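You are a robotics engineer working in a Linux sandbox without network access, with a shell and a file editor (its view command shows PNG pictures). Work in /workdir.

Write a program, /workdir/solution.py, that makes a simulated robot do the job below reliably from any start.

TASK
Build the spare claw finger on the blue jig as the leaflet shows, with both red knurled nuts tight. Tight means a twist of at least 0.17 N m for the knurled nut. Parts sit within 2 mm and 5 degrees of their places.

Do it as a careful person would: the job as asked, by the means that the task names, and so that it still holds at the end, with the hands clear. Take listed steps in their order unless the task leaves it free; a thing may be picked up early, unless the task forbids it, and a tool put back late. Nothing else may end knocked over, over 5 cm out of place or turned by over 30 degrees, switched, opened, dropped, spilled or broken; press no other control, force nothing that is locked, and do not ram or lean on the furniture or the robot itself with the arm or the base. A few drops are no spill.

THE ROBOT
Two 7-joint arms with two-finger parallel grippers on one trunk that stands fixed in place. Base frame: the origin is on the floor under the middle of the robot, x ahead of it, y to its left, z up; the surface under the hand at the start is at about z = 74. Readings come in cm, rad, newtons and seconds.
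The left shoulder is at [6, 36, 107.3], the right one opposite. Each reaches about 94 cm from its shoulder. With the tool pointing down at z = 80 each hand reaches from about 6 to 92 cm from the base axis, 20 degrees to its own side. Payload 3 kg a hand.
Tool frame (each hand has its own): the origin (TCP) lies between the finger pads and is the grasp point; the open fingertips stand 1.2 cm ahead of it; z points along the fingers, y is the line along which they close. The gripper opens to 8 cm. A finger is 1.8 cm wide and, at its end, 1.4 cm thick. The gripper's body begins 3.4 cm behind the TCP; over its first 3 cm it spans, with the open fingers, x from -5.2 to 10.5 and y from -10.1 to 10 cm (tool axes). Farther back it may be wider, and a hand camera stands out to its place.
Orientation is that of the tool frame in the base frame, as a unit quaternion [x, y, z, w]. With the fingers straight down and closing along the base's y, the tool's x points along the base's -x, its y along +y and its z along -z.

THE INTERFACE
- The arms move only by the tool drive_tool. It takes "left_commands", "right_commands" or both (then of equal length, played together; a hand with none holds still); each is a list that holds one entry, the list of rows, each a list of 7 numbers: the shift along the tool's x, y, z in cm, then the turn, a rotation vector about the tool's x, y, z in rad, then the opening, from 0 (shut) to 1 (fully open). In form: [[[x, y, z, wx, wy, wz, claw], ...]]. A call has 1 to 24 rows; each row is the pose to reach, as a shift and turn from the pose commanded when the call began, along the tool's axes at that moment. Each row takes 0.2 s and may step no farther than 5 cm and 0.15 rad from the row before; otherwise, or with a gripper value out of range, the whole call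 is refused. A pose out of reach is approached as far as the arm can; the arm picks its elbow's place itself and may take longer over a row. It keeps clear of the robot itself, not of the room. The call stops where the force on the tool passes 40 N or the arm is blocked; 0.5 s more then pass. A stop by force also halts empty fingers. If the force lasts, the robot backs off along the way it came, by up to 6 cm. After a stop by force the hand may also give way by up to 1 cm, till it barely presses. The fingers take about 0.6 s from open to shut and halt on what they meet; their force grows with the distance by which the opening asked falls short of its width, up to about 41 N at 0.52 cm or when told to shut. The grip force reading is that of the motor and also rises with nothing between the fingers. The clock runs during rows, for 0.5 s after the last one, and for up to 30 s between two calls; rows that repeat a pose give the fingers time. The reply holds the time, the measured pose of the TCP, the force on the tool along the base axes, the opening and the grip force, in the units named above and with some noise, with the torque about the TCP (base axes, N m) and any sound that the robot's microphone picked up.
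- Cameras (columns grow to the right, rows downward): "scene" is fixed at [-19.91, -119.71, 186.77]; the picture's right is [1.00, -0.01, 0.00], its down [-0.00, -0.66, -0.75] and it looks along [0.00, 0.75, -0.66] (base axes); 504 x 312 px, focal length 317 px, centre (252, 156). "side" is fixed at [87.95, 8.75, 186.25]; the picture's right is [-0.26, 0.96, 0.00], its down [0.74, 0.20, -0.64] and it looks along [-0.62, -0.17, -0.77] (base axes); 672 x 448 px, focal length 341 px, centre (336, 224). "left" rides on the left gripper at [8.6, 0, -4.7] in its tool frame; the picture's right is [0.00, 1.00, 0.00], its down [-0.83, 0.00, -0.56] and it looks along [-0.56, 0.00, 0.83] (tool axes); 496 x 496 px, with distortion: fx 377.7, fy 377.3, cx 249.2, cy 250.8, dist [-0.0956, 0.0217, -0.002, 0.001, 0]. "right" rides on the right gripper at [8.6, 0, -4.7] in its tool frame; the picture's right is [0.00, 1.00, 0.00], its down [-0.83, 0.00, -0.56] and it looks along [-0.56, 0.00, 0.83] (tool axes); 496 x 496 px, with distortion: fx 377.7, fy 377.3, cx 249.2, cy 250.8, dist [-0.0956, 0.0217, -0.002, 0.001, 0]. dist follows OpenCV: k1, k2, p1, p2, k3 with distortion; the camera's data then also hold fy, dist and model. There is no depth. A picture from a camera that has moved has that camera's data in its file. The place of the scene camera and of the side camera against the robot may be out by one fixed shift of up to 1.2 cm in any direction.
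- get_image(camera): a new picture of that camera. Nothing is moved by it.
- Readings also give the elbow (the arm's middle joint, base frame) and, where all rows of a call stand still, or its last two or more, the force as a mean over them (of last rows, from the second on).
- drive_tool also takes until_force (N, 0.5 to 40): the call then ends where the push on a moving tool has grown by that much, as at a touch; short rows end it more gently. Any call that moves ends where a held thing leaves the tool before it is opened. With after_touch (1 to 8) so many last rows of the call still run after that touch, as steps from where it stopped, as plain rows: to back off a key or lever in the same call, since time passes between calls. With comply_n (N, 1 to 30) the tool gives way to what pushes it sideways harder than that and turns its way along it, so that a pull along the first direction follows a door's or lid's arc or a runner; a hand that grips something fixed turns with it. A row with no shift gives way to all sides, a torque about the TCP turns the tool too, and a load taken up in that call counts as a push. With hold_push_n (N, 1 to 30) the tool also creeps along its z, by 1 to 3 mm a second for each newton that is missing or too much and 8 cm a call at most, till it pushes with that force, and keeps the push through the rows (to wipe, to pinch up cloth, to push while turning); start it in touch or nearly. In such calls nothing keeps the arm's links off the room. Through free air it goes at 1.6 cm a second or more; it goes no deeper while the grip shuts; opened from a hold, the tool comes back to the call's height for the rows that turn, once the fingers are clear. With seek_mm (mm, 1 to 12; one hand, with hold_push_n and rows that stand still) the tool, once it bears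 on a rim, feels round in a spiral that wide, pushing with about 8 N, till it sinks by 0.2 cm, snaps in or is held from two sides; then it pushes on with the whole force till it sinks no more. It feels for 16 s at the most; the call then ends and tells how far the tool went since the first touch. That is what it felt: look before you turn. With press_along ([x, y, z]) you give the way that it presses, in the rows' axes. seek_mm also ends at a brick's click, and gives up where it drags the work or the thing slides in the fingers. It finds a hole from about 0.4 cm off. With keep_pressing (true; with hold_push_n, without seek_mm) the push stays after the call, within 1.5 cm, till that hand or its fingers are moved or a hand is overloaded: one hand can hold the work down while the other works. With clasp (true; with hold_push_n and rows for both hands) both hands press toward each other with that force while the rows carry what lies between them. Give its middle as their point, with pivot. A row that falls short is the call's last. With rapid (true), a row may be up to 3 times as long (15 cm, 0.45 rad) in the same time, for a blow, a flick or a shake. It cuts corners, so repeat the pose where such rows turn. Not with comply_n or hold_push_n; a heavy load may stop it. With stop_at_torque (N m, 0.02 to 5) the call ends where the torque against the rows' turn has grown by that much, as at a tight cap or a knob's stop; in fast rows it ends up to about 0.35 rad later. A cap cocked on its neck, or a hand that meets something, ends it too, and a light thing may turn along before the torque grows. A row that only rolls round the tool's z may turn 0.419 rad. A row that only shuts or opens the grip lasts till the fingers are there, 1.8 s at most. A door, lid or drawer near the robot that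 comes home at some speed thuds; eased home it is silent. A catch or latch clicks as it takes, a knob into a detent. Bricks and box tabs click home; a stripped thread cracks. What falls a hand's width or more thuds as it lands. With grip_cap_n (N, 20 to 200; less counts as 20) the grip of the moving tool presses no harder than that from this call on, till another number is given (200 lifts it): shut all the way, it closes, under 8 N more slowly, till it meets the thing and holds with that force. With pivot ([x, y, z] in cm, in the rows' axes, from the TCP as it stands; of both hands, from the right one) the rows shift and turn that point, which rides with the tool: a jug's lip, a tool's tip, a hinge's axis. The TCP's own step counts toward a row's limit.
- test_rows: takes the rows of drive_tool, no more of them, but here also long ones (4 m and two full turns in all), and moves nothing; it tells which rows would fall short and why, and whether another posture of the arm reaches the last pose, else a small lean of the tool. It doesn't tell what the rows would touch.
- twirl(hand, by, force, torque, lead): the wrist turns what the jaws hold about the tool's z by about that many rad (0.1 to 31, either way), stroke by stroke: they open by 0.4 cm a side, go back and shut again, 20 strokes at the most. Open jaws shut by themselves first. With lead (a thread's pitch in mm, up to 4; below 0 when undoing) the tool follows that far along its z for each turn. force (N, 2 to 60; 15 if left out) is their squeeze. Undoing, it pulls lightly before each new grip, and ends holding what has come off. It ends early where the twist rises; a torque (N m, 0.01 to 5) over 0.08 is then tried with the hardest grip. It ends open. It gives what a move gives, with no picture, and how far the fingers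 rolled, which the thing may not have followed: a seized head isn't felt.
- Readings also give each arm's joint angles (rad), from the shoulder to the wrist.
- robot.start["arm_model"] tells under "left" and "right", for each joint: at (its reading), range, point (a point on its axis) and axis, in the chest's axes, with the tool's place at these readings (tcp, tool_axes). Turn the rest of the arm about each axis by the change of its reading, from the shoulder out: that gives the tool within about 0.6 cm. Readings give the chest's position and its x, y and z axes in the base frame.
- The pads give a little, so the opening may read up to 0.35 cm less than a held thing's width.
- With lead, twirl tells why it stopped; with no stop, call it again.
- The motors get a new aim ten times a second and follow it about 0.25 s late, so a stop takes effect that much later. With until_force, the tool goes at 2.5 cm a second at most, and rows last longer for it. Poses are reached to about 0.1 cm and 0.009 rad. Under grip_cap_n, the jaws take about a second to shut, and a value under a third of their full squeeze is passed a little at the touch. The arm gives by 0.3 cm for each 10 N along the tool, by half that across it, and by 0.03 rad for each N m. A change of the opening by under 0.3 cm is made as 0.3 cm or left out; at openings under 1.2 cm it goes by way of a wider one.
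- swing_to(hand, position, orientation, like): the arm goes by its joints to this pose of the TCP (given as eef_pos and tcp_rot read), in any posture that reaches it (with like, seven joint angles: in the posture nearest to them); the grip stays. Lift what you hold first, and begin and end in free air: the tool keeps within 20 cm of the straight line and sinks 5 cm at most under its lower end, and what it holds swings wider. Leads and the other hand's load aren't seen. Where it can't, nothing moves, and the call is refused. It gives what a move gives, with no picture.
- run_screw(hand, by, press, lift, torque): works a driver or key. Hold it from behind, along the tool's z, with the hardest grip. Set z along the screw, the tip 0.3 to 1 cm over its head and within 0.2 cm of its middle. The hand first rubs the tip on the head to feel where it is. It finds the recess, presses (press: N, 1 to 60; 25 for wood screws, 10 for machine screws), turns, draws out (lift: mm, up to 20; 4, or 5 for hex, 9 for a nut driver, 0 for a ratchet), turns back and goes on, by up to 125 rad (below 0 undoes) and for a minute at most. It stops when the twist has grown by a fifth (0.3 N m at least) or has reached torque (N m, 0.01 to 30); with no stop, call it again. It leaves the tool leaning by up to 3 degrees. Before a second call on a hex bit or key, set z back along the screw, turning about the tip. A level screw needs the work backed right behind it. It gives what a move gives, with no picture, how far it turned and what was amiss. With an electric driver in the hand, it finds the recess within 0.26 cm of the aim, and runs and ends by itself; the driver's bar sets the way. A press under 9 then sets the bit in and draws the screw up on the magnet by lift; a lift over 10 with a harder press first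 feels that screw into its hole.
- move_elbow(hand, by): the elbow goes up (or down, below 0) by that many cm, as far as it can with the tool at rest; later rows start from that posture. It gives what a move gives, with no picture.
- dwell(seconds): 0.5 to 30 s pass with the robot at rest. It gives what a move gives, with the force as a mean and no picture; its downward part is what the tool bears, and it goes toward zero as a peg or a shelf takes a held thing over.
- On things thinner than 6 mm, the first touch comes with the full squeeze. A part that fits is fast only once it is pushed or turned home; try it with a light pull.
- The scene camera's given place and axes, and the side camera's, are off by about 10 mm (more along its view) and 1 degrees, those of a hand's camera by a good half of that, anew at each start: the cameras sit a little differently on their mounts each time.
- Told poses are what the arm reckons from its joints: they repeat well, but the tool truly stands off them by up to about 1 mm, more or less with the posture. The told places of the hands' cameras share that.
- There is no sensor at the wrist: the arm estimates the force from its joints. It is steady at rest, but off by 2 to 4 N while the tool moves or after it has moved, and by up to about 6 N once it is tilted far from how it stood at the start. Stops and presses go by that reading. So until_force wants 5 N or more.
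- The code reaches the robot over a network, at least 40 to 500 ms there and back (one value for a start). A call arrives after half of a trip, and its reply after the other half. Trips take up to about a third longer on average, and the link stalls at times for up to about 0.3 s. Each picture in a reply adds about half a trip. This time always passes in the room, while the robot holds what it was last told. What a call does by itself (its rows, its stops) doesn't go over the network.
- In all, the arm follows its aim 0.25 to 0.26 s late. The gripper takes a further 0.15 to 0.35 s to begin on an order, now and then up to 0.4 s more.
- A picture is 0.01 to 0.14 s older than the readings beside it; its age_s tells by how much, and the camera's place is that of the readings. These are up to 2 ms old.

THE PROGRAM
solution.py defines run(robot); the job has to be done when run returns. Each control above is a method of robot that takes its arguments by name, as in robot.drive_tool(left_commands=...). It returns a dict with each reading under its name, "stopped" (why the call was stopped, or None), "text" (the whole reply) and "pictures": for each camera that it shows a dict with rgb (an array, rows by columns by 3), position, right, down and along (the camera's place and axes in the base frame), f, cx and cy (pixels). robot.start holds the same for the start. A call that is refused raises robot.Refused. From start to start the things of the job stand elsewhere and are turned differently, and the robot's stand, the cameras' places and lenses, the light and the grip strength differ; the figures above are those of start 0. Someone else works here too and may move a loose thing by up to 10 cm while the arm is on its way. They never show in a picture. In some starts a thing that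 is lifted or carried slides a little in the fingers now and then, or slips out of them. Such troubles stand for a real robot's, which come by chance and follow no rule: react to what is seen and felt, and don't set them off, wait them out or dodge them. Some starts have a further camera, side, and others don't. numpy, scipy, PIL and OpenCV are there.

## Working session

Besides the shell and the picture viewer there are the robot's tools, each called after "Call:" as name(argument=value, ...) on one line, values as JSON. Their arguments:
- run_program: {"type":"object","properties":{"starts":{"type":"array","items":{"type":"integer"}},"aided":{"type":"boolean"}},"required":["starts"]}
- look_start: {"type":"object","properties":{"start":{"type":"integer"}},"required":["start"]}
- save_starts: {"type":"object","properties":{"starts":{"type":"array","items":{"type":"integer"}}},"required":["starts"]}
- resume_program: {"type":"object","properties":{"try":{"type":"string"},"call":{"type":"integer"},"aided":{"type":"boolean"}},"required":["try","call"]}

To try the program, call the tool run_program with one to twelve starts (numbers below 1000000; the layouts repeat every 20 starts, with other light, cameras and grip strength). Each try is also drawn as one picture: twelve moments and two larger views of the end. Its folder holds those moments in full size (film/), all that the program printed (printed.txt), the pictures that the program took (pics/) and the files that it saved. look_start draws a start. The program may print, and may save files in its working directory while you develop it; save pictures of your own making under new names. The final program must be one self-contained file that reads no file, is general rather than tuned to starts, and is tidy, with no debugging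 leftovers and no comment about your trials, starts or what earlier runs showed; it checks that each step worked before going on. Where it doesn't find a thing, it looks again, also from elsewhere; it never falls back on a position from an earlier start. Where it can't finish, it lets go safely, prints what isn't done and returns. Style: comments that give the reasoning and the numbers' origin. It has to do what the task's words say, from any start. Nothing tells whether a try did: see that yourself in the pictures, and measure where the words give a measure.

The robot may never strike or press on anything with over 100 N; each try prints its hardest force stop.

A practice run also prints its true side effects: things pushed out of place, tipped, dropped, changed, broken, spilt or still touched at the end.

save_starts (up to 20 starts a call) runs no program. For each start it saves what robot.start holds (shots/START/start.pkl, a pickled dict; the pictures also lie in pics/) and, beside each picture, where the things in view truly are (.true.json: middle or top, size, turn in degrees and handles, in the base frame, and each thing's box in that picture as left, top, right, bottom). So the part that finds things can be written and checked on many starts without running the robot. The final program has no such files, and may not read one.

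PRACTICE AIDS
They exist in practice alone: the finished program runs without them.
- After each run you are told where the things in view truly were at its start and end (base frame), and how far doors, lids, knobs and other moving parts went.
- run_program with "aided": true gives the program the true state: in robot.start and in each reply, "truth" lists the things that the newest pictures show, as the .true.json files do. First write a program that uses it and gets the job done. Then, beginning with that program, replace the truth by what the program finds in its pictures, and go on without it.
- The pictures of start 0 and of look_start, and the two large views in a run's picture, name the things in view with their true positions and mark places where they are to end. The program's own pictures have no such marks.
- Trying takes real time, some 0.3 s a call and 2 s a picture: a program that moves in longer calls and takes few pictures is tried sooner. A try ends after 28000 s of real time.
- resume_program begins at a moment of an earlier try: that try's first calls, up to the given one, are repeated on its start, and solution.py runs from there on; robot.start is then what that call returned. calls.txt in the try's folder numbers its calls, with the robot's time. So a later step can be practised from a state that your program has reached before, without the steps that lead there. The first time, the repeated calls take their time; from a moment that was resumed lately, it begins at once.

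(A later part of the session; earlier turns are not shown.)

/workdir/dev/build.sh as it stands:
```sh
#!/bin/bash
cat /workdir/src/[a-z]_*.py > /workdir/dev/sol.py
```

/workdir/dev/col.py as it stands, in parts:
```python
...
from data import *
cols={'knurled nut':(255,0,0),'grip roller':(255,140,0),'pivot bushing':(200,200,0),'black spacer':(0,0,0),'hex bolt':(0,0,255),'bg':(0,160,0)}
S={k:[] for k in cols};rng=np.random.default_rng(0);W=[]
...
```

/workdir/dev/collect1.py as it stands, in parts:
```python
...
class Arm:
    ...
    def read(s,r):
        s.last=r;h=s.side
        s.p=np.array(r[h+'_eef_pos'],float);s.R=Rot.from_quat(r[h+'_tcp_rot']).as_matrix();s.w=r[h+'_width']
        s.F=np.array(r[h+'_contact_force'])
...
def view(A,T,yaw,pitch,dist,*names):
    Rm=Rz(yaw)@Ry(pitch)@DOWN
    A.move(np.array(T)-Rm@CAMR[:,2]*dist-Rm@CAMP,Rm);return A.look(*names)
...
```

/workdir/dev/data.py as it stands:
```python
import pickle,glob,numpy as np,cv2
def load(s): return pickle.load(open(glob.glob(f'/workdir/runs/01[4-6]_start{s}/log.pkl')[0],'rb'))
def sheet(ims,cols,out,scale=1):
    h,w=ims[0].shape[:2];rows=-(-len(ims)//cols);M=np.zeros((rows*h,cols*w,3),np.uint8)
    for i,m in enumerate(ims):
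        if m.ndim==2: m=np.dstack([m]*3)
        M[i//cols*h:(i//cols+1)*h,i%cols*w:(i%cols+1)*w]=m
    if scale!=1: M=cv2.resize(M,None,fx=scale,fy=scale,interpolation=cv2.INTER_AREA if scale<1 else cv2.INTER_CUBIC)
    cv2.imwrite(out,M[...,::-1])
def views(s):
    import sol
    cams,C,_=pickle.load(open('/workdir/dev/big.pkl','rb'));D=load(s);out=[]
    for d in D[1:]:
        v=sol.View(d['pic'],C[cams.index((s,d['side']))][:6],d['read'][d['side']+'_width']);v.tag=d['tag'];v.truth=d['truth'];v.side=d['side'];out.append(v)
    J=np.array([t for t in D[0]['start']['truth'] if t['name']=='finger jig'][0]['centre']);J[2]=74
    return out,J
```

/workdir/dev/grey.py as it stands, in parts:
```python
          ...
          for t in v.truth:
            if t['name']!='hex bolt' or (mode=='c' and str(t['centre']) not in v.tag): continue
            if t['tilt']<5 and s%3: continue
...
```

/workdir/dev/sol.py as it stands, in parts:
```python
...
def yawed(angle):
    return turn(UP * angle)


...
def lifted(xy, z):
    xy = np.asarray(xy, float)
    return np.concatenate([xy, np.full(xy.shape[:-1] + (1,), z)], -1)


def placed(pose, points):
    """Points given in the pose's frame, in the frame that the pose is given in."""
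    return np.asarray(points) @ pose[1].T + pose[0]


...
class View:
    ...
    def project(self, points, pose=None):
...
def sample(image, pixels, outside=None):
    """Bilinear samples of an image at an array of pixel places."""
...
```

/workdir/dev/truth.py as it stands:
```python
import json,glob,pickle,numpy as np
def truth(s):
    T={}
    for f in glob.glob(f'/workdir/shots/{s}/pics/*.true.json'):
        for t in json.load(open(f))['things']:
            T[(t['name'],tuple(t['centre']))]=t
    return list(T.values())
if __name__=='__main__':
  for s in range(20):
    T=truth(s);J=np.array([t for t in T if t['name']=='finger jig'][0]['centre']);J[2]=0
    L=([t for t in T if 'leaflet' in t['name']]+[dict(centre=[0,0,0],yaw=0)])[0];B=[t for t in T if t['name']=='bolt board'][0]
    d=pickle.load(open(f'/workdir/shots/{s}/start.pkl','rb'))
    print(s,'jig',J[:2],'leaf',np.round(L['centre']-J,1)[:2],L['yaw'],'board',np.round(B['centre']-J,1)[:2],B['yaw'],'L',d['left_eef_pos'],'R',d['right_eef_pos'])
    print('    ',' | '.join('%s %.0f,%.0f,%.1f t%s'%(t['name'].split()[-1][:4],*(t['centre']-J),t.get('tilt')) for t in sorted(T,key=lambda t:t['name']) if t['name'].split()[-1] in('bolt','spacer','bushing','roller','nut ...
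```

```bash
cd /workdir/dev; ./build.sh; python -c "
from data import *
ims=[]
for s in (22,28,30):
    V,J=views(s)
    ims+=[v.rgb.astype(np.uint8) for v in V if v.tag=='survey']
sheet(ims,4,'/workdir/pics/a.png',.9)
"; python truth.py
```

```text
0 jig [53.5 -3. ] leaf [24.7  0.4] -78.0 board [ -3.  -24.5] -90.0 L [48.32, 4.4, 101.9] R [54.22, -36.99, 104.96]
     spac 5,-36,75.0 t0 | spac -8,-33,76.1 t0 | roll -5,-29,76.4 t0 | bolt -6,-20,77.1 t0 | bolt 6,-19,77.1 t0 | nut -12,-20,75.8 t0 | nut -4,-15,75.1 t55 | bush 8,-25,74.8 t90
1 jig [58.5  7. ] leaf [28.1 -0.3] -98.0 board [ -1.6 -23.4] -103.0 L [55.93, 15.48, 101.34] R [54.98, -28.33, 98.96]
     spac 5,-36,74.7 t90 | spac -10,-30,76.1 t0 | roll 7,-15,75.3 t25 | bolt -3,-19,77.1 t0 | nut 7,-24,75.9 t3 | nut -12,-24,75.0 t48 | bush -2,-28,76.5 t0
2 jig [58.5 12. ] leaf [29.7  0.5] -96.0 board [ -3.  -24.5] -90.0 L [55.62, 25.32, 98.81] R [63.89, -23.96, 104.37]
     spac 2,-37,75.0 t0 | roll -8,-13,75.1 t90 | bolt -0,-20,77.1 t0 | nut -13,-17,75.0 t30 | nut 3,-14,75.0 t25 | bush 1,-28,76.5 t0
3 jig [58.5  2. ] leaf [32.6 -0.8] -80.0 board [ -3.  -24.5] -90.0 L [56.23, 18.57, 101.59] R [46.37, -30.34, 106.6]
     spac -14,-33,75.0 t0 | spac -11,-35,75.0 t0 | roll 0,-26,76.4 t25 | bolt 8,-19,74.4 t94 | bolt 9,-28,74.4 t94 | nut -12,-29,75.8 t0 | nut -8,-21,75.8 t0 | bush -12,-16,76.5 t0
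4 jig [58.5  2. ] leaf [26.8 -0.7] -83.0 board [ -3.  -24.5] -90.0 L [61.11, 17.17, 98.53] R [49.7, -32.95, 99.11]
     spac 7,-33,75.0 t0 | spac -3,-36,75.0 t0 | roll -11,-29,76.4 t0 | bolt -14,-19,74.4 t94 | bolt -6,-19,77.1 t0 | nut -0,-26,75.9 t4 | nut -6,-27,75.8 t0 | bush 7,-18,75.2 t127
5 jig [53.5 17. ] leaf [26.5  1.1] -80.0 board [ -3.  -24.5] -90.0 L [62.23, 29.3, 98.74] R [51.83, -11.18, 99.45]
     spac 4,-33,76.1 t0 | spac -8,-36,75.0 t0 | roll 0,-26,76.5 t61 | bolt 7,-23,76.0 t0 | bolt 8,-13,74.4 t94 | nut -6,-14,75.0 t26 | bush -8,-28,76.5 t0
6 jig [53.5  2. ] leaf [-53.5  -2. ] 0 board [ -3.  -24.5] -90.0 L [40.83, 4.74, 105.26] R [53.17, -35.72, 101.04]
     spac 9,-33,75.0 t0 | roll -0,-20,76.5 t58 | bolt 6,-19,77.1 t0 | bolt 3,-16,77.1 t0 | nut -9,-19,75.8 t0 | nut -9,-24,75.8 t0 | bush 1,-29,76.5 t0
7 jig [53.5 12. ] leaf [33.1 -0.8] -84.0 board [ -3.3 -24.6] -95.0 L [62.06, 20.54, 108.58] R [53.98, -24.97, 106.2]
     spac 8,-38,75.0 t0 | spac -8,-37,75.0 t0 | roll -12,-23,76.4 t0 | bolt -5,-15,76.0 t0 | bolt -6,-22,77.1 t0 | bush 8,-24,74.8 t90
8 jig [53.5 17. ] leaf [28.7  0.2] -105.0 board [ -1.3 -23.8] -81.0 L [46.43, 33.55, 99.84] R [65.57, -13.47, 106.95]
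     spac -5,-30,76.1 t0 | spac 5,-39,75.0 t0 | roll 2,-24,76.4 t0 | bolt 6,-15,77.1 t0 | nut -12,-16,75.0 t24 | nut -5,-12,74.7 t180 | bush -9,-21,76.5 t0
9 jig [58.5  7. ] leaf [23.5 -2.6] -90.0 board [ -3.  -24.5] -90.0 L [57.19, 20.33, 106.89] R [49.57, -25.02, 98.39]
     spac -16,-31,75.0 t0 | spac -8,-33,76.1 t0 | roll -9,-25,76.4 t0 | bolt 0,-27,77.1 t0 | bolt -7,-15,76.0 t0 | nut 7,-30,75.0 t24 | nut 7,-15,75.1 t90 | bush -12,-30,76.5 t0
10 jig [58.5  7. ] leaf [31.1 -0.9] -92.0 board [ -2.5 -24.6] -92.0 L [64.45, 19.95, 101.49] R [54.12, -33.31, 104.73]
     spac -6,-34,75.0 t0 | spac -6,-39,75.0 t0 | bolt 0,-24,77.1 t0 | bolt 6,-26,77.1 t0 | nut -8,-24,75.8 t0 | bush -14,-21,74.8 t90
11 jig [63.5  7. ] leaf [-63.5  -7. ] 0 board [ -3.6 -24.9] -85.0 L [56.45, 23.75, 108.49] R [58.61, -29.58, 106.32]
     spac -8,-32,76.1 t0 | spac -2,-40,75.0 t0 | roll -14,-24,75.3 t25 | bolt -12,-14,74.4 t94 | bolt 4,-13,74.9 t77 | nut -10,-20,75.8 t0 | nut -9,-24,75.8 t0 | bush 0,-28,76.5 t0
12 jig [53.5  7. ] leaf [30.9  0.7] -99.0 board [ -3.  -24.5] -90.0 L [57.69, 18.39, 100.49] R [57.21, -26.29, 106.07]
     spac 11,-30,75.0 t0 | spac -5,-38,75.0 t0 | roll 3,-28,76.4 t25 | bolt -5,-25,77.1 t0 | nut -1,-28,75.8 t0 | bush 0,-14,74.8 t90
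13 jig [53.5  7. ] leaf [30.7  1.1] -100.0 board [ -3.  -24.5] -90.0 L [60.1, 27.24, 102.0] R [48.4, -22.48, 104.85]
     spac -4,-36,75.0 t0 | spac -8,-35,75.0 t0 | roll -0,-23,76.4 t25 | bolt 7,-27,76.0 t0 | bolt -3,-28,77.1 t0 | nut -6,-14,75.0 t26 | nut -12,-24,75.8 t0 | bush 0,-17,76.5 t0
14 jig [53.5  7. ] leaf [31.8  0. ] -96.0 board [ -0.8 -24.6] -94.0 L [58.52, 19.18, 108.59] R [62.5, -29.1, 101.52]
     spac 5,-39,75.0 t0 | roll 3,-23,76.5 t63 | bolt 6,-15,76.0 t0
15 jig [58.5  7. ] leaf [-58.5  -7. ] 0 board [ -3.  -24.5] -90.0 L [49.25, 18.73, 99.86] R [54.92, -32.59, 99.69]
     spac -10,-36,75.0 t0 | spac -10,-30,76.1 t0 | roll -7,-19,76.2 t90 | bolt -7,-12,74.4 t94 | nut -11,-26,75.8 t0 | nut -0,-29,75.8 t0
16 jig [53.5  7. ] leaf [24.6  0.1] -93.0 board [ -3.  -24.5] -90.0 L [53.99, 21.04, 104.94] R [46.28, -26.56, 106.96]
     spac 8,-35,75.0 t0 | spac -8,-36,75.0 t0 | roll -6,-19,76.4 t0 | bolt 6,-22,77.1 t0 | bolt 4,-29,77.1 t0 | nut -10,-16,75.8 t0 | nut -10,-24,75.8 t0 | bush 5,-13,74.8 t90
17 jig [53.5  2. ] leaf [32.8  0.5] -104.0 board [ -3.  -24.5] -90.0 L [54.19, 16.46, 99.83] R [52.97, -31.06, 100.76]
     spac 5,-31,76.1 t0 | spac 6,-36,75.0 t0 | roll 0,-30,76.4 t0 | bolt -8,-17,77.1 t0 | bolt 2,-15,76.0 t0 | bush 7,-19,75.4 t0
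18 jig [53.5  7. ] leaf [22.8  0.8] -91.0 board [ -2.9 -24.2] -91.0 L [60.47, 16.7, 107.12] R [62.77, -28.11, 99.03]
     spac 1,-33,76.1 t0 | spac 13,-31,75.0 t0 | nut -1,-29,75.8 t0 | bush 7,-16,75.4 t0
19 jig [58.5 12. ] leaf [34.6  1.3] -98.0 board [ -3.  -24.5] -90.0 L [61.95, 25.19, 107.47] R [58.03, -31.36, 105.31]
     spac -5,-36,75.0 t0 | spac -1,-37,75.0 t0 | roll -14,-24,75.1 t90 | bolt 5,-20,77.1 t0 | nut 0,-26,75.8 t0 | nut 7,-28,74.9 t23 | bush -9,-22,76.5 t0
```

View /workdir/pics/a.png

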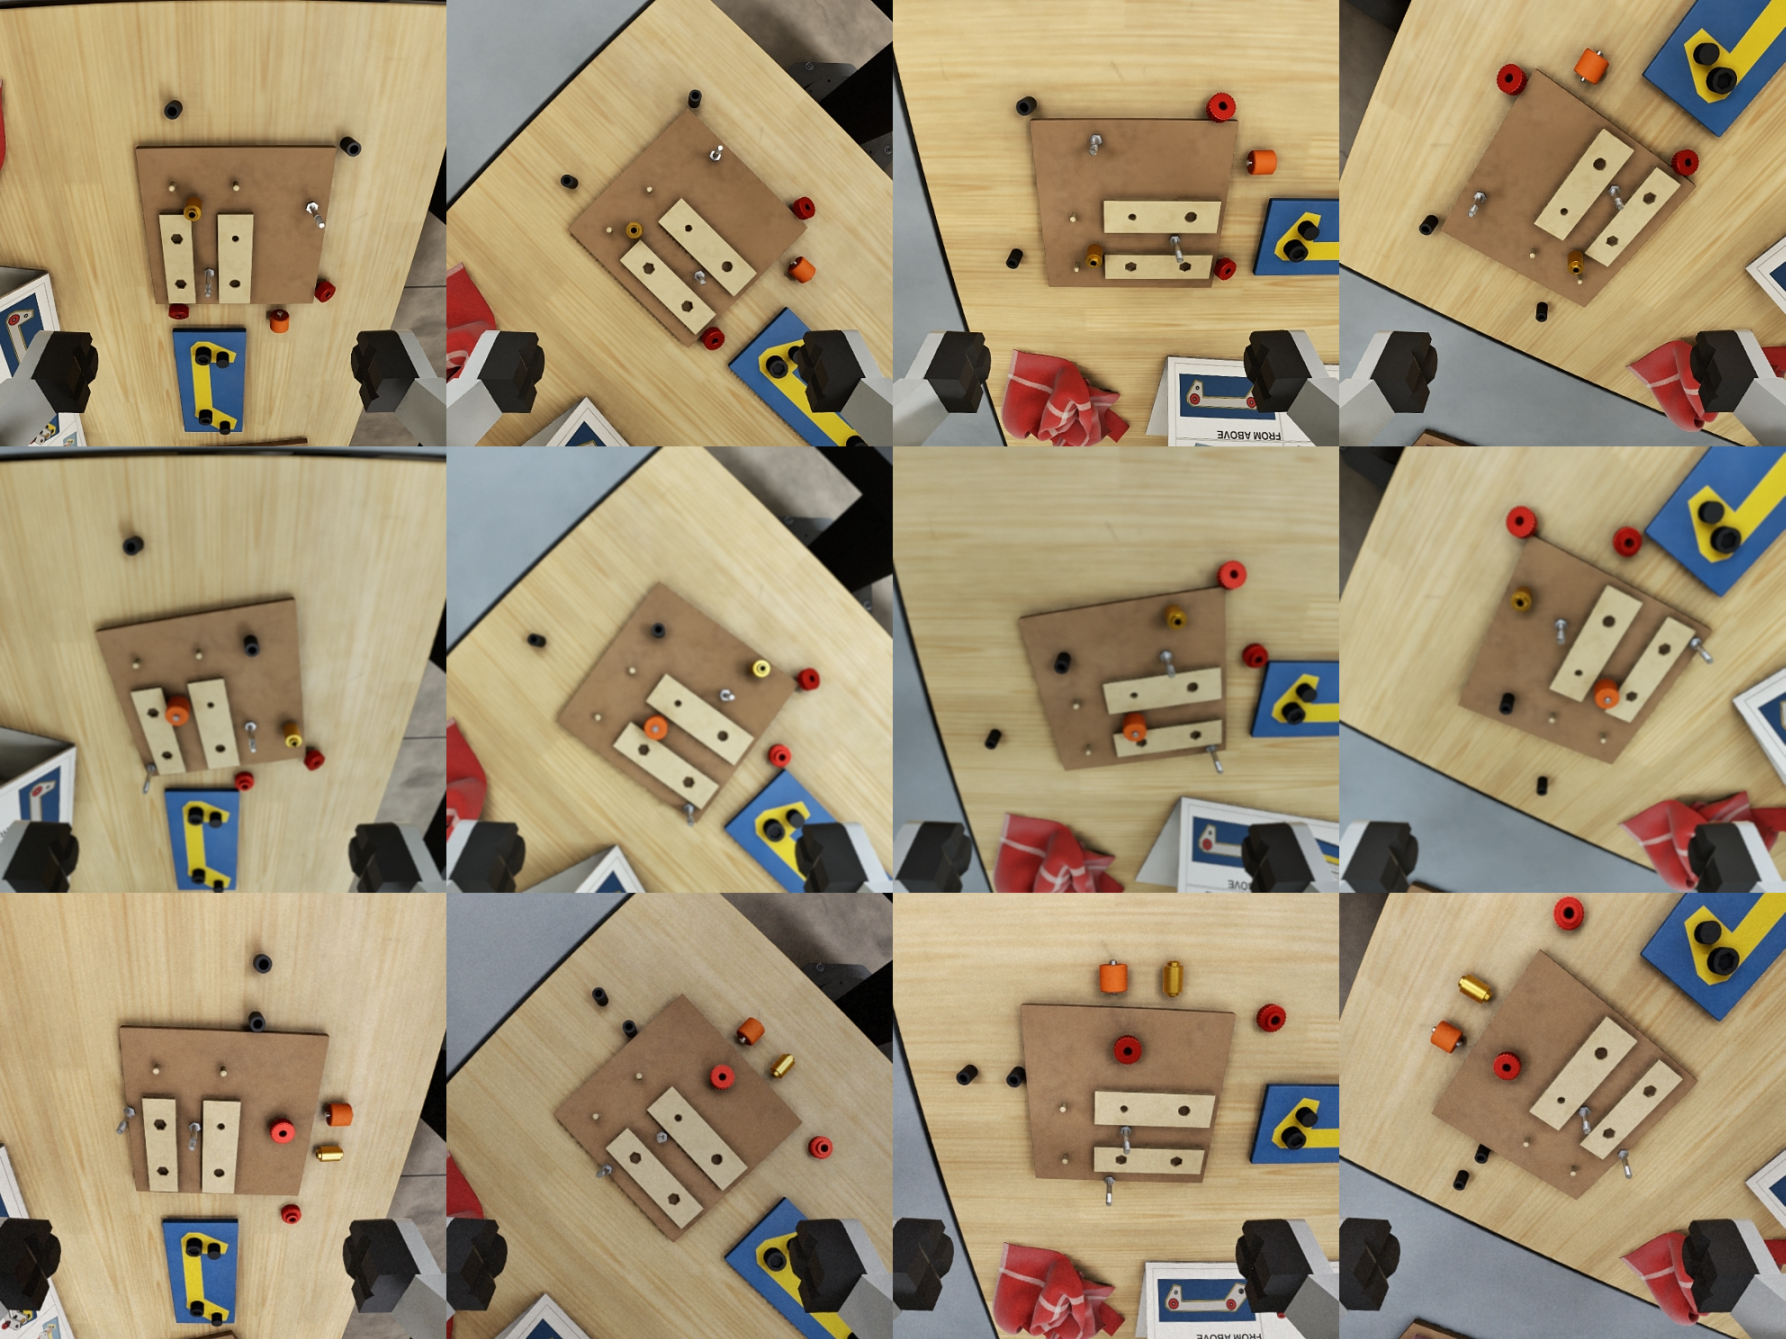

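```bash
cd /workdir/dev; cat > meas.py <<'E'
from sol import *
from data import *
def ortho(v,pose,hx,hy,z,cell):
    g=np.stack(np.meshgrid(np.arange(-hx,hx,cell)+cell/2,np.arange(-hy,hy,cell)+cell/2,indexing='ij'),-1)
    P=placed(pose,lifted(g,0));P[...,2]=z
    px=v.project(P);return sample(v.rgb,px),sample(v['clear'],px,0)
acc={}
for s in range(20,40):
    V,J=views(s)
    for v in V:
        for t in v.truth:
            if t['name']=='bolt board' and v.tag=='survey':
                pose=np.array(t['centre']),yawed(np.radians(t['yaw']+90))
                for z in (75.1,76.3):
                    im,c=ortho(v,pose,11,11,z,.025);a=acc.setdefault(z,[0,0]);a[0]=a[0]+im*c[...,None];a[1]=a[1]+c
            if t['name']=='finger plate' and v.tag=='plate':
                pose=np.array(t['centre']),yawed(np.radians(t['yaw']+90))
                im,c=ortho(v,pose,4,11,t['centre'][2]+.2,.0125);a=acc.setdefault('p',[0,0]);a[0]=a[0]+im*c[...,None];a[1]=a[1]+c
    if s==20: print([t for t in V[-20].truth if 'board' in t['name']],[t for t in V[5].truth if 'plate' in t['name']])
def fin(k,px):
    im=(acc[k][0]/(acc[k][1][...,None]+1e-6)).astype(np.uint8)
    im[::px]=im[::px]*.7;im[:,::px]=im[:,::px]*.7
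    im[im.shape[0]//2]=(255,0,0);im[:,im.shape[1]//2]=(255,0,0)
    return im
b=np.hstack([fin(75.1,40),fin(76.3,40)]);p=fin('p',80)
cv2.imwrite('/workdir/pics/a.png',np.vstack([b,p])[...,::-1])
pickle.dump(acc,open('acc.pkl','wb'))
E
python meas.py
```

```text
[{'name': 'bolt board', 'centre': [50.5, -27.5, 75.1], 'size': [18.0, 18.0, 2.3], 'yaw': -90.0, 'tilt': 0, 'foot_top_z': [74.0, 76.3]}, {'name': 'plate board', 'centre': [49.8, 22.5, 75.0], 'size': [22.0, 18.0, 2.1], 'yaw': -77.0, 'tilt': 0, 'foot_top_z': [74.0, 76.1]}] [{'name': 'finger plate', 'centre': [45.5, 21.9, 76.3], 'size': [19.2, 5.8, 0.4], 'yaw': -77.0, 'tilt': 0, 'foot_top_z': [76.1, 76.5]}, {'name': 'finger plate', 'centre': [53.7, 23.8, 76.3], 'size': [19.2, 5.8, 0.4], 'yaw': -77.0, 'tilt': 0, 'foot_top_z': [76.1, 76.5]}, {'name': 'plate board', 'centre': [49.8, 22.5, 75.0], 'size': [22.0, 18.0, 2.1], 'yaw': -77.0, 'tilt': 0, 'foot_top_z': [74.0, 76.1]}]
```

View /workdir/pics/a.png

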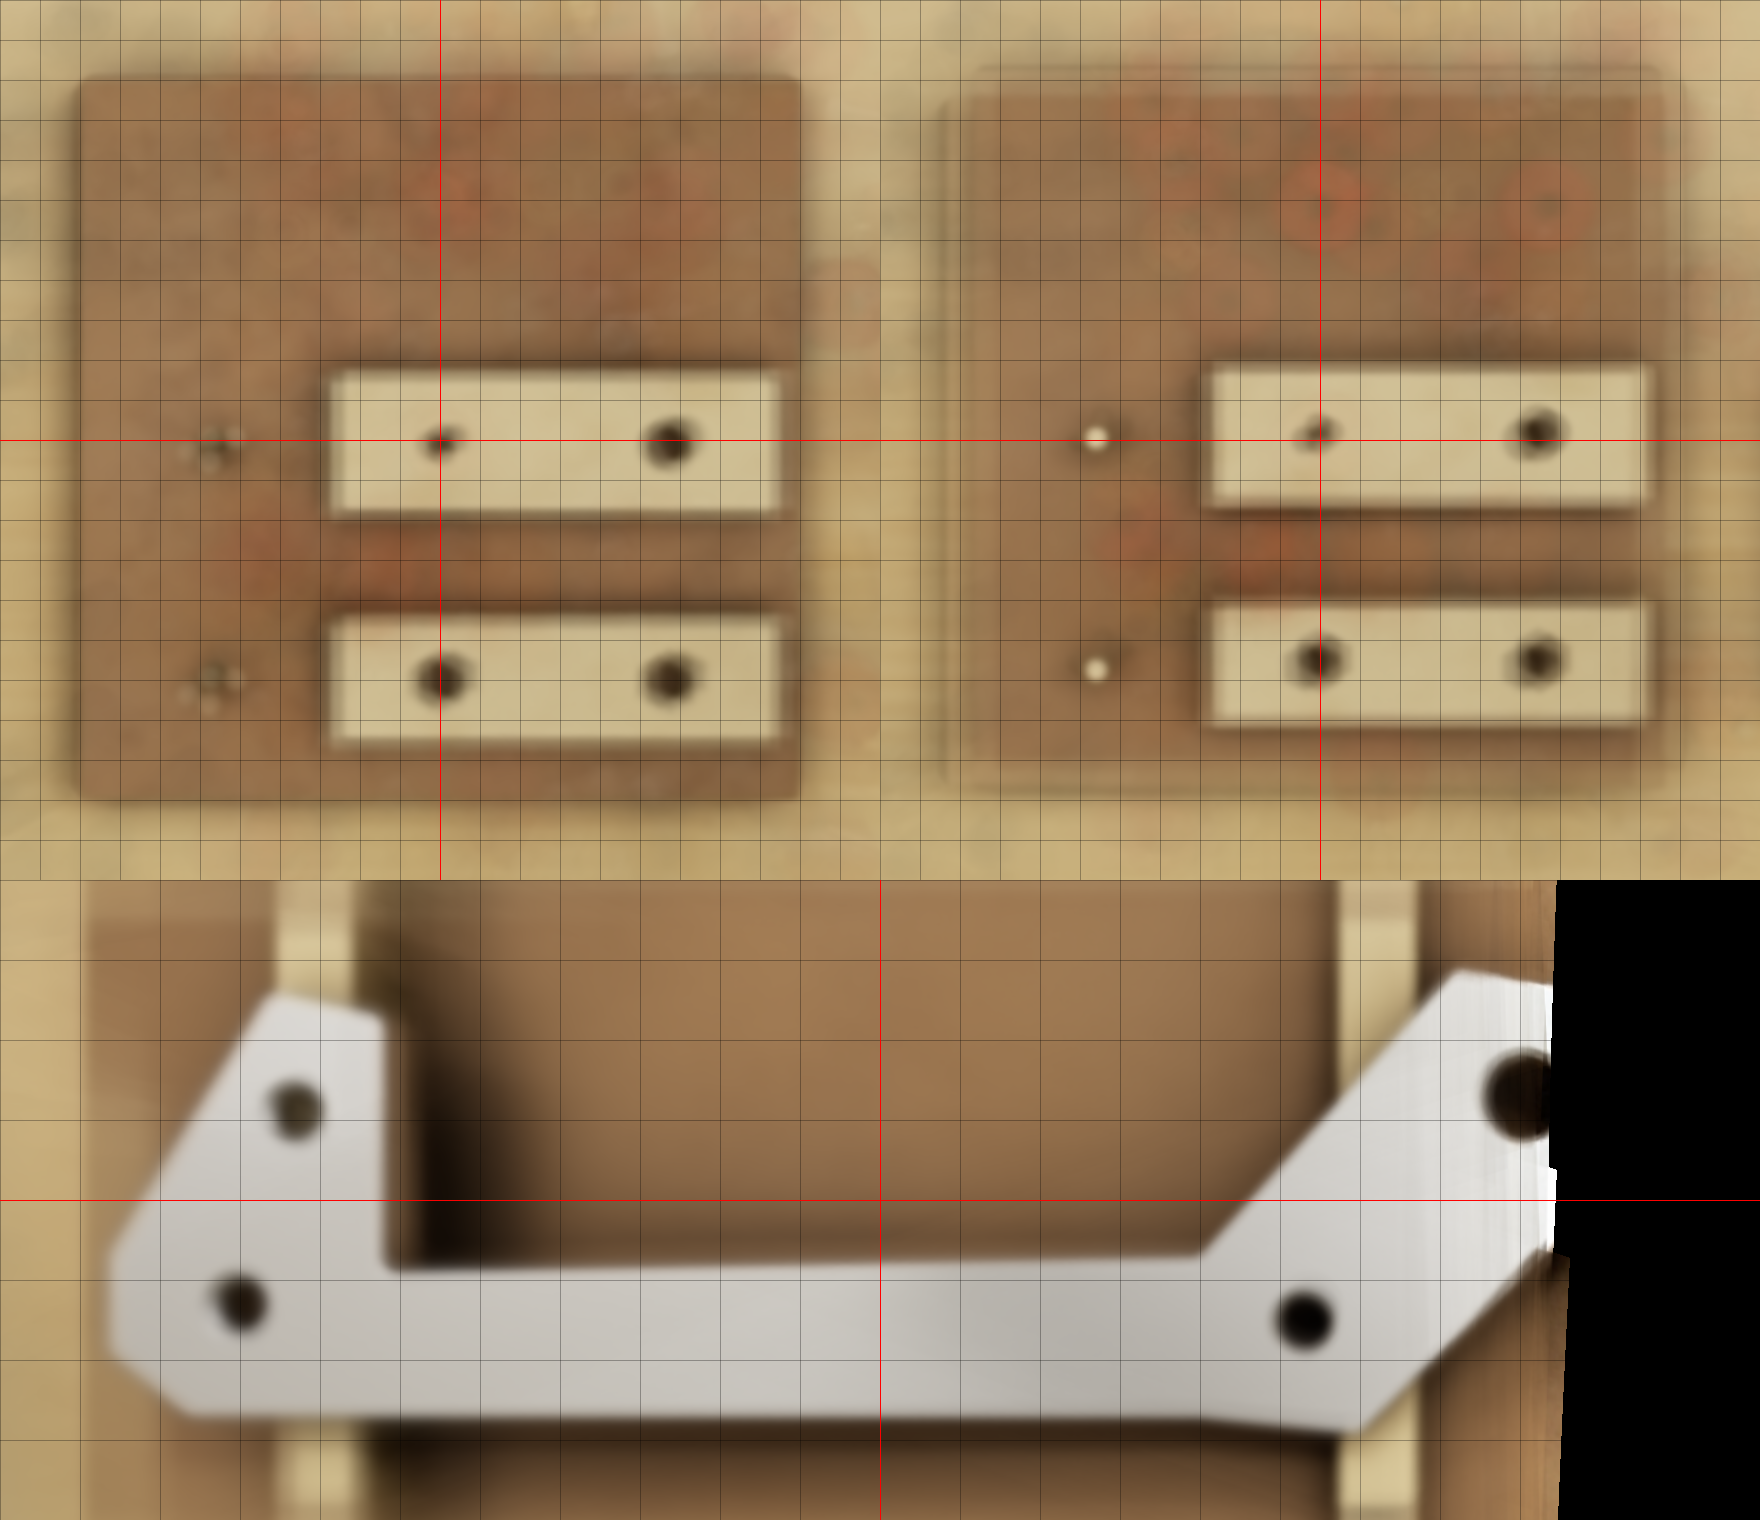

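```bash
cd /workdir/dev; cat > meas2.py <<'E'
from sol import *
from data import *
def ortho(v,pose,hx,hy,z,cell):
    g=np.stack(np.meshgrid(np.arange(-hx,hx,cell)+cell/2,np.arange(-hy,hy,cell)+cell/2,indexing='ij'),-1)
    P=placed(pose,lifted(g,0));P[...,2]=z
    px=v.project(P);return sample(v.rgb,px),sample(v['clear'],px,0)
acc={}
Z=(75.1,75.5,75.6,75.7,75.8,75.9)
for s in range(20,40):
    V,J=views(s)
    for v in V:
        for t in v.truth:
            if t['name']=='bolt board' and v.tag=='survey':
                pose=np.array(t['centre']),yawed(np.radians(t['yaw']+90))
                for z in Z:
                    im,c=ortho(v,pose,11,11,z,.05);a=acc.setdefault(z,[0,0]);a[0]=a[0]+im*c[...,None];a[1]=a[1]+c
ax=np.arange(-11,11,.05)+.025
for z in Z:
    im=(acc[z][0]/(acc[z][1][...,None]+1e-6))[...,1]
    def pk(p):
        d=np.gradient(p);o=[i for i in range(3,len(d)-3) if abs(d[i])>3.5 and abs(d[i])==abs(d[i-3:i+4]).max()]
        return [(round(ax[i],2),round(d[i],1)) for i in o]
    print(z,'x',[(float(a),float(b)) for a,b in pk(im[:,260:300].mean(1))],'y',[(float(a),float(b)) for a,b in pk(im[236:248].mean(0))], 'hole',im[215:225,325:340].min().round())
E
python meas2.py
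cd /workdir/src; python - <<'E'
s=open('c_maps.py').read()
i=s.index('MAPS = ')
s=s[:i]+'''def ramp(values, low, high):
    return np.clip((values - low) / (high - low), 0, 1)


def tone_map(view):
    """Per pixel: greyness, hue and brightness.

    Table and boards are all of wood, whose blue-to-red ratio lies on one line
    over brightness. Greyness is the height above that line, so it does not
    depend on the light or the camera's cast. Hue is 0 for red, 1 for yellow.
    """
    red, green, blue = cv2.GaussianBlur(view.rgb, (0, 0), 0.6).transpose(2, 0, 1) + 6
    ratio, hue = blue / red, (green - blue) / np.maximum(red - blue, 4)
    wood = (view["clear"] > 0) & (ratio > 0.25) & (ratio < 0.8) & (hue > 0.35) & (red > 50)
    # Two made-up points on the usual line keep the fit sound where little wood shows.
    line = np.polyfit(np.r_[red[wood][::7], [60, 220] * 50], np.r_[ratio[wood][::7], [0.42, 0.66] * 50], 1)
    return np.dstack([ratio - np.polyval(line, red), hue, np.maximum(red - 0.6 * blue, 0.45 * blue)])


def vivid_map(low, high):
    def vivid(view):
        grey, hue, bright = view["tone"].transpose(2, 0, 1)
        return (ramp(grey, -0.08, -0.2) * ramp(hue, low - 0.04, low + 0.04)
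                * ramp(hue, high + 0.04, high - 0.04) * ramp(bright, 22, 38))
    return vivid


def steel_map(view):
    grey, _, bright = view["tone"].transpose(2, 0, 1)
    return ramp(grey, 0.05, 0.2) * ramp(bright, 18, 28) * ramp(grey, 1.1, 0.9)


def dark_map(view):
    return ramp(view["tone"][..., 2], 45, 25)


MAPS = {"clear": clear_map, "blue": blue_map, "yellow": yellow_map, "jig": jig_map, "tone": tone_map,
        "bolt": steel_map, "spacer": dark_map, "nut": vivid_map(-0.3, 0.16),
        "roller": vivid_map(0.16, 0.42), "bushing": vivid_map(0.42, 1.0)}
'''
open('c_maps.py','w').write(s)
E
cd ../dev; ./build.sh; cat > maps.py <<'E'
from sol import *
from data import *
import sys
N={'hex bolt':'bolt','black spacer':'spacer','pivot bushing':'bushing','grip roller':'roller','knurled nut':'nut'}
ims=[]
for s in range(20,40):
    V,J=views(s)
    for name in sys.argv[1:]:
        c=[v for v in V if v.tag.startswith('close '+name)]
        for v in c[s%2::3][:1]:
            P=np.array(eval(v.tag[v.tag.index('['):]));u=v.project(P).round().astype(int);k=64
            g=(v[N[name]]*255*(v['clear']*.7+.3)).astype(np.uint8)
            for im in (v.rgb.astype(np.uint8),np.dstack([g]*3)):
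                im=cv2.copyMakeBorder(im,200,200,200,200,cv2.BORDER_CONSTANT)[u[1]+200-k:u[1]+200+k,u[0]+200-k:u[0]+200+k];ims.append(cv2.resize(im,(100,100),interpolation=cv2.INTER_AREA))
sheet(ims,16,'/workdir/pics/a.png')
E
python maps.py 'black spacer' 'pivot bushing' 'grip roller' 'knurled nut'
```

```text
75.1 x [(-9.17, -5.699999809265137), (-1.72, 14.699999809265137), (-1.47, 9.800000190734863), (1.73, -17.200000762939453), (4.38, 13.5), (7.43, -13.800000190734863), (9.18, 3.5999999046325684)] y [(-9.22, -4.900000095367432), (-8.92, 3.700000047683716), (-2.72, 14.199999809265137), (-2.37, 8.399999618530273), (8.28, -7.300000190734863), (8.53, -11.300000190734863), (9.08, 4.900000095367432)] hole 41.0
75.5 x [(-9.22, -5.199999809265137), (-8.87, -3.9000000953674316), (-1.67, 22.899999618530273), (1.73, -25.200000762939453), (4.33, 21.799999237060547), (7.38, -20.899999618530273), (9.13, 3.799999952316284)] y [(-9.32, -4.800000190734863), (-2.67, 21.0), (8.38, -18.100000381469727), (8.88, 5.199999809265137)] hole 32.0
75.6 x [(-9.27, -5.300000190734863), (-8.82, -3.700000047683716), (-1.72, 25.799999237060547), (1.73, -27.700000762939453), (4.33, 23.799999237060547), (7.33, -22.799999237060547), (9.08, 3.799999952316284)] y [(-9.32, -4.5), (-2.72, 25.299999237060547), (8.33, -20.700000762939453), (8.83, 5.300000190734863)] hole 31.0
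75.7 x [(-9.27, -5.400000095367432), (-8.82, -3.5), (-1.72, 28.0), (1.73, -27.600000381469727), (4.28, 24.700000762939453), (7.33, -23.299999237060547), (9.08, 3.700000047683716)] y [(-9.37, -4.199999809265137), (-3.02, -3.5), (-2.72, 27.5), (8.33, -21.600000381469727), (8.78, 5.199999809265137)] hole 31.0
75.8 x [(-9.27, -5.099999904632568), (-1.72, 26.700000762939453), (1.68, -27.100000381469727), (4.28, 24.100000381469727), (7.28, -23.0), (9.03, 3.5)] y [(-9.37, -3.799999952316284), (-2.72, 26.0), (8.28, -18.700000762939453), (8.78, 5.300000190734863)] hole 33.0
75.9 x [(-9.32, -5.300000190734863), (-1.72, 22.600000381469727), (1.68, -24.700000762939453), (4.23, 22.299999237060547), (7.23, -20.5)] y [(-9.42, -3.700000047683716), (-2.72, 21.399999618530273), (8.28, -16.5), (8.73, 5.400000095367432)] hole 34.0
```

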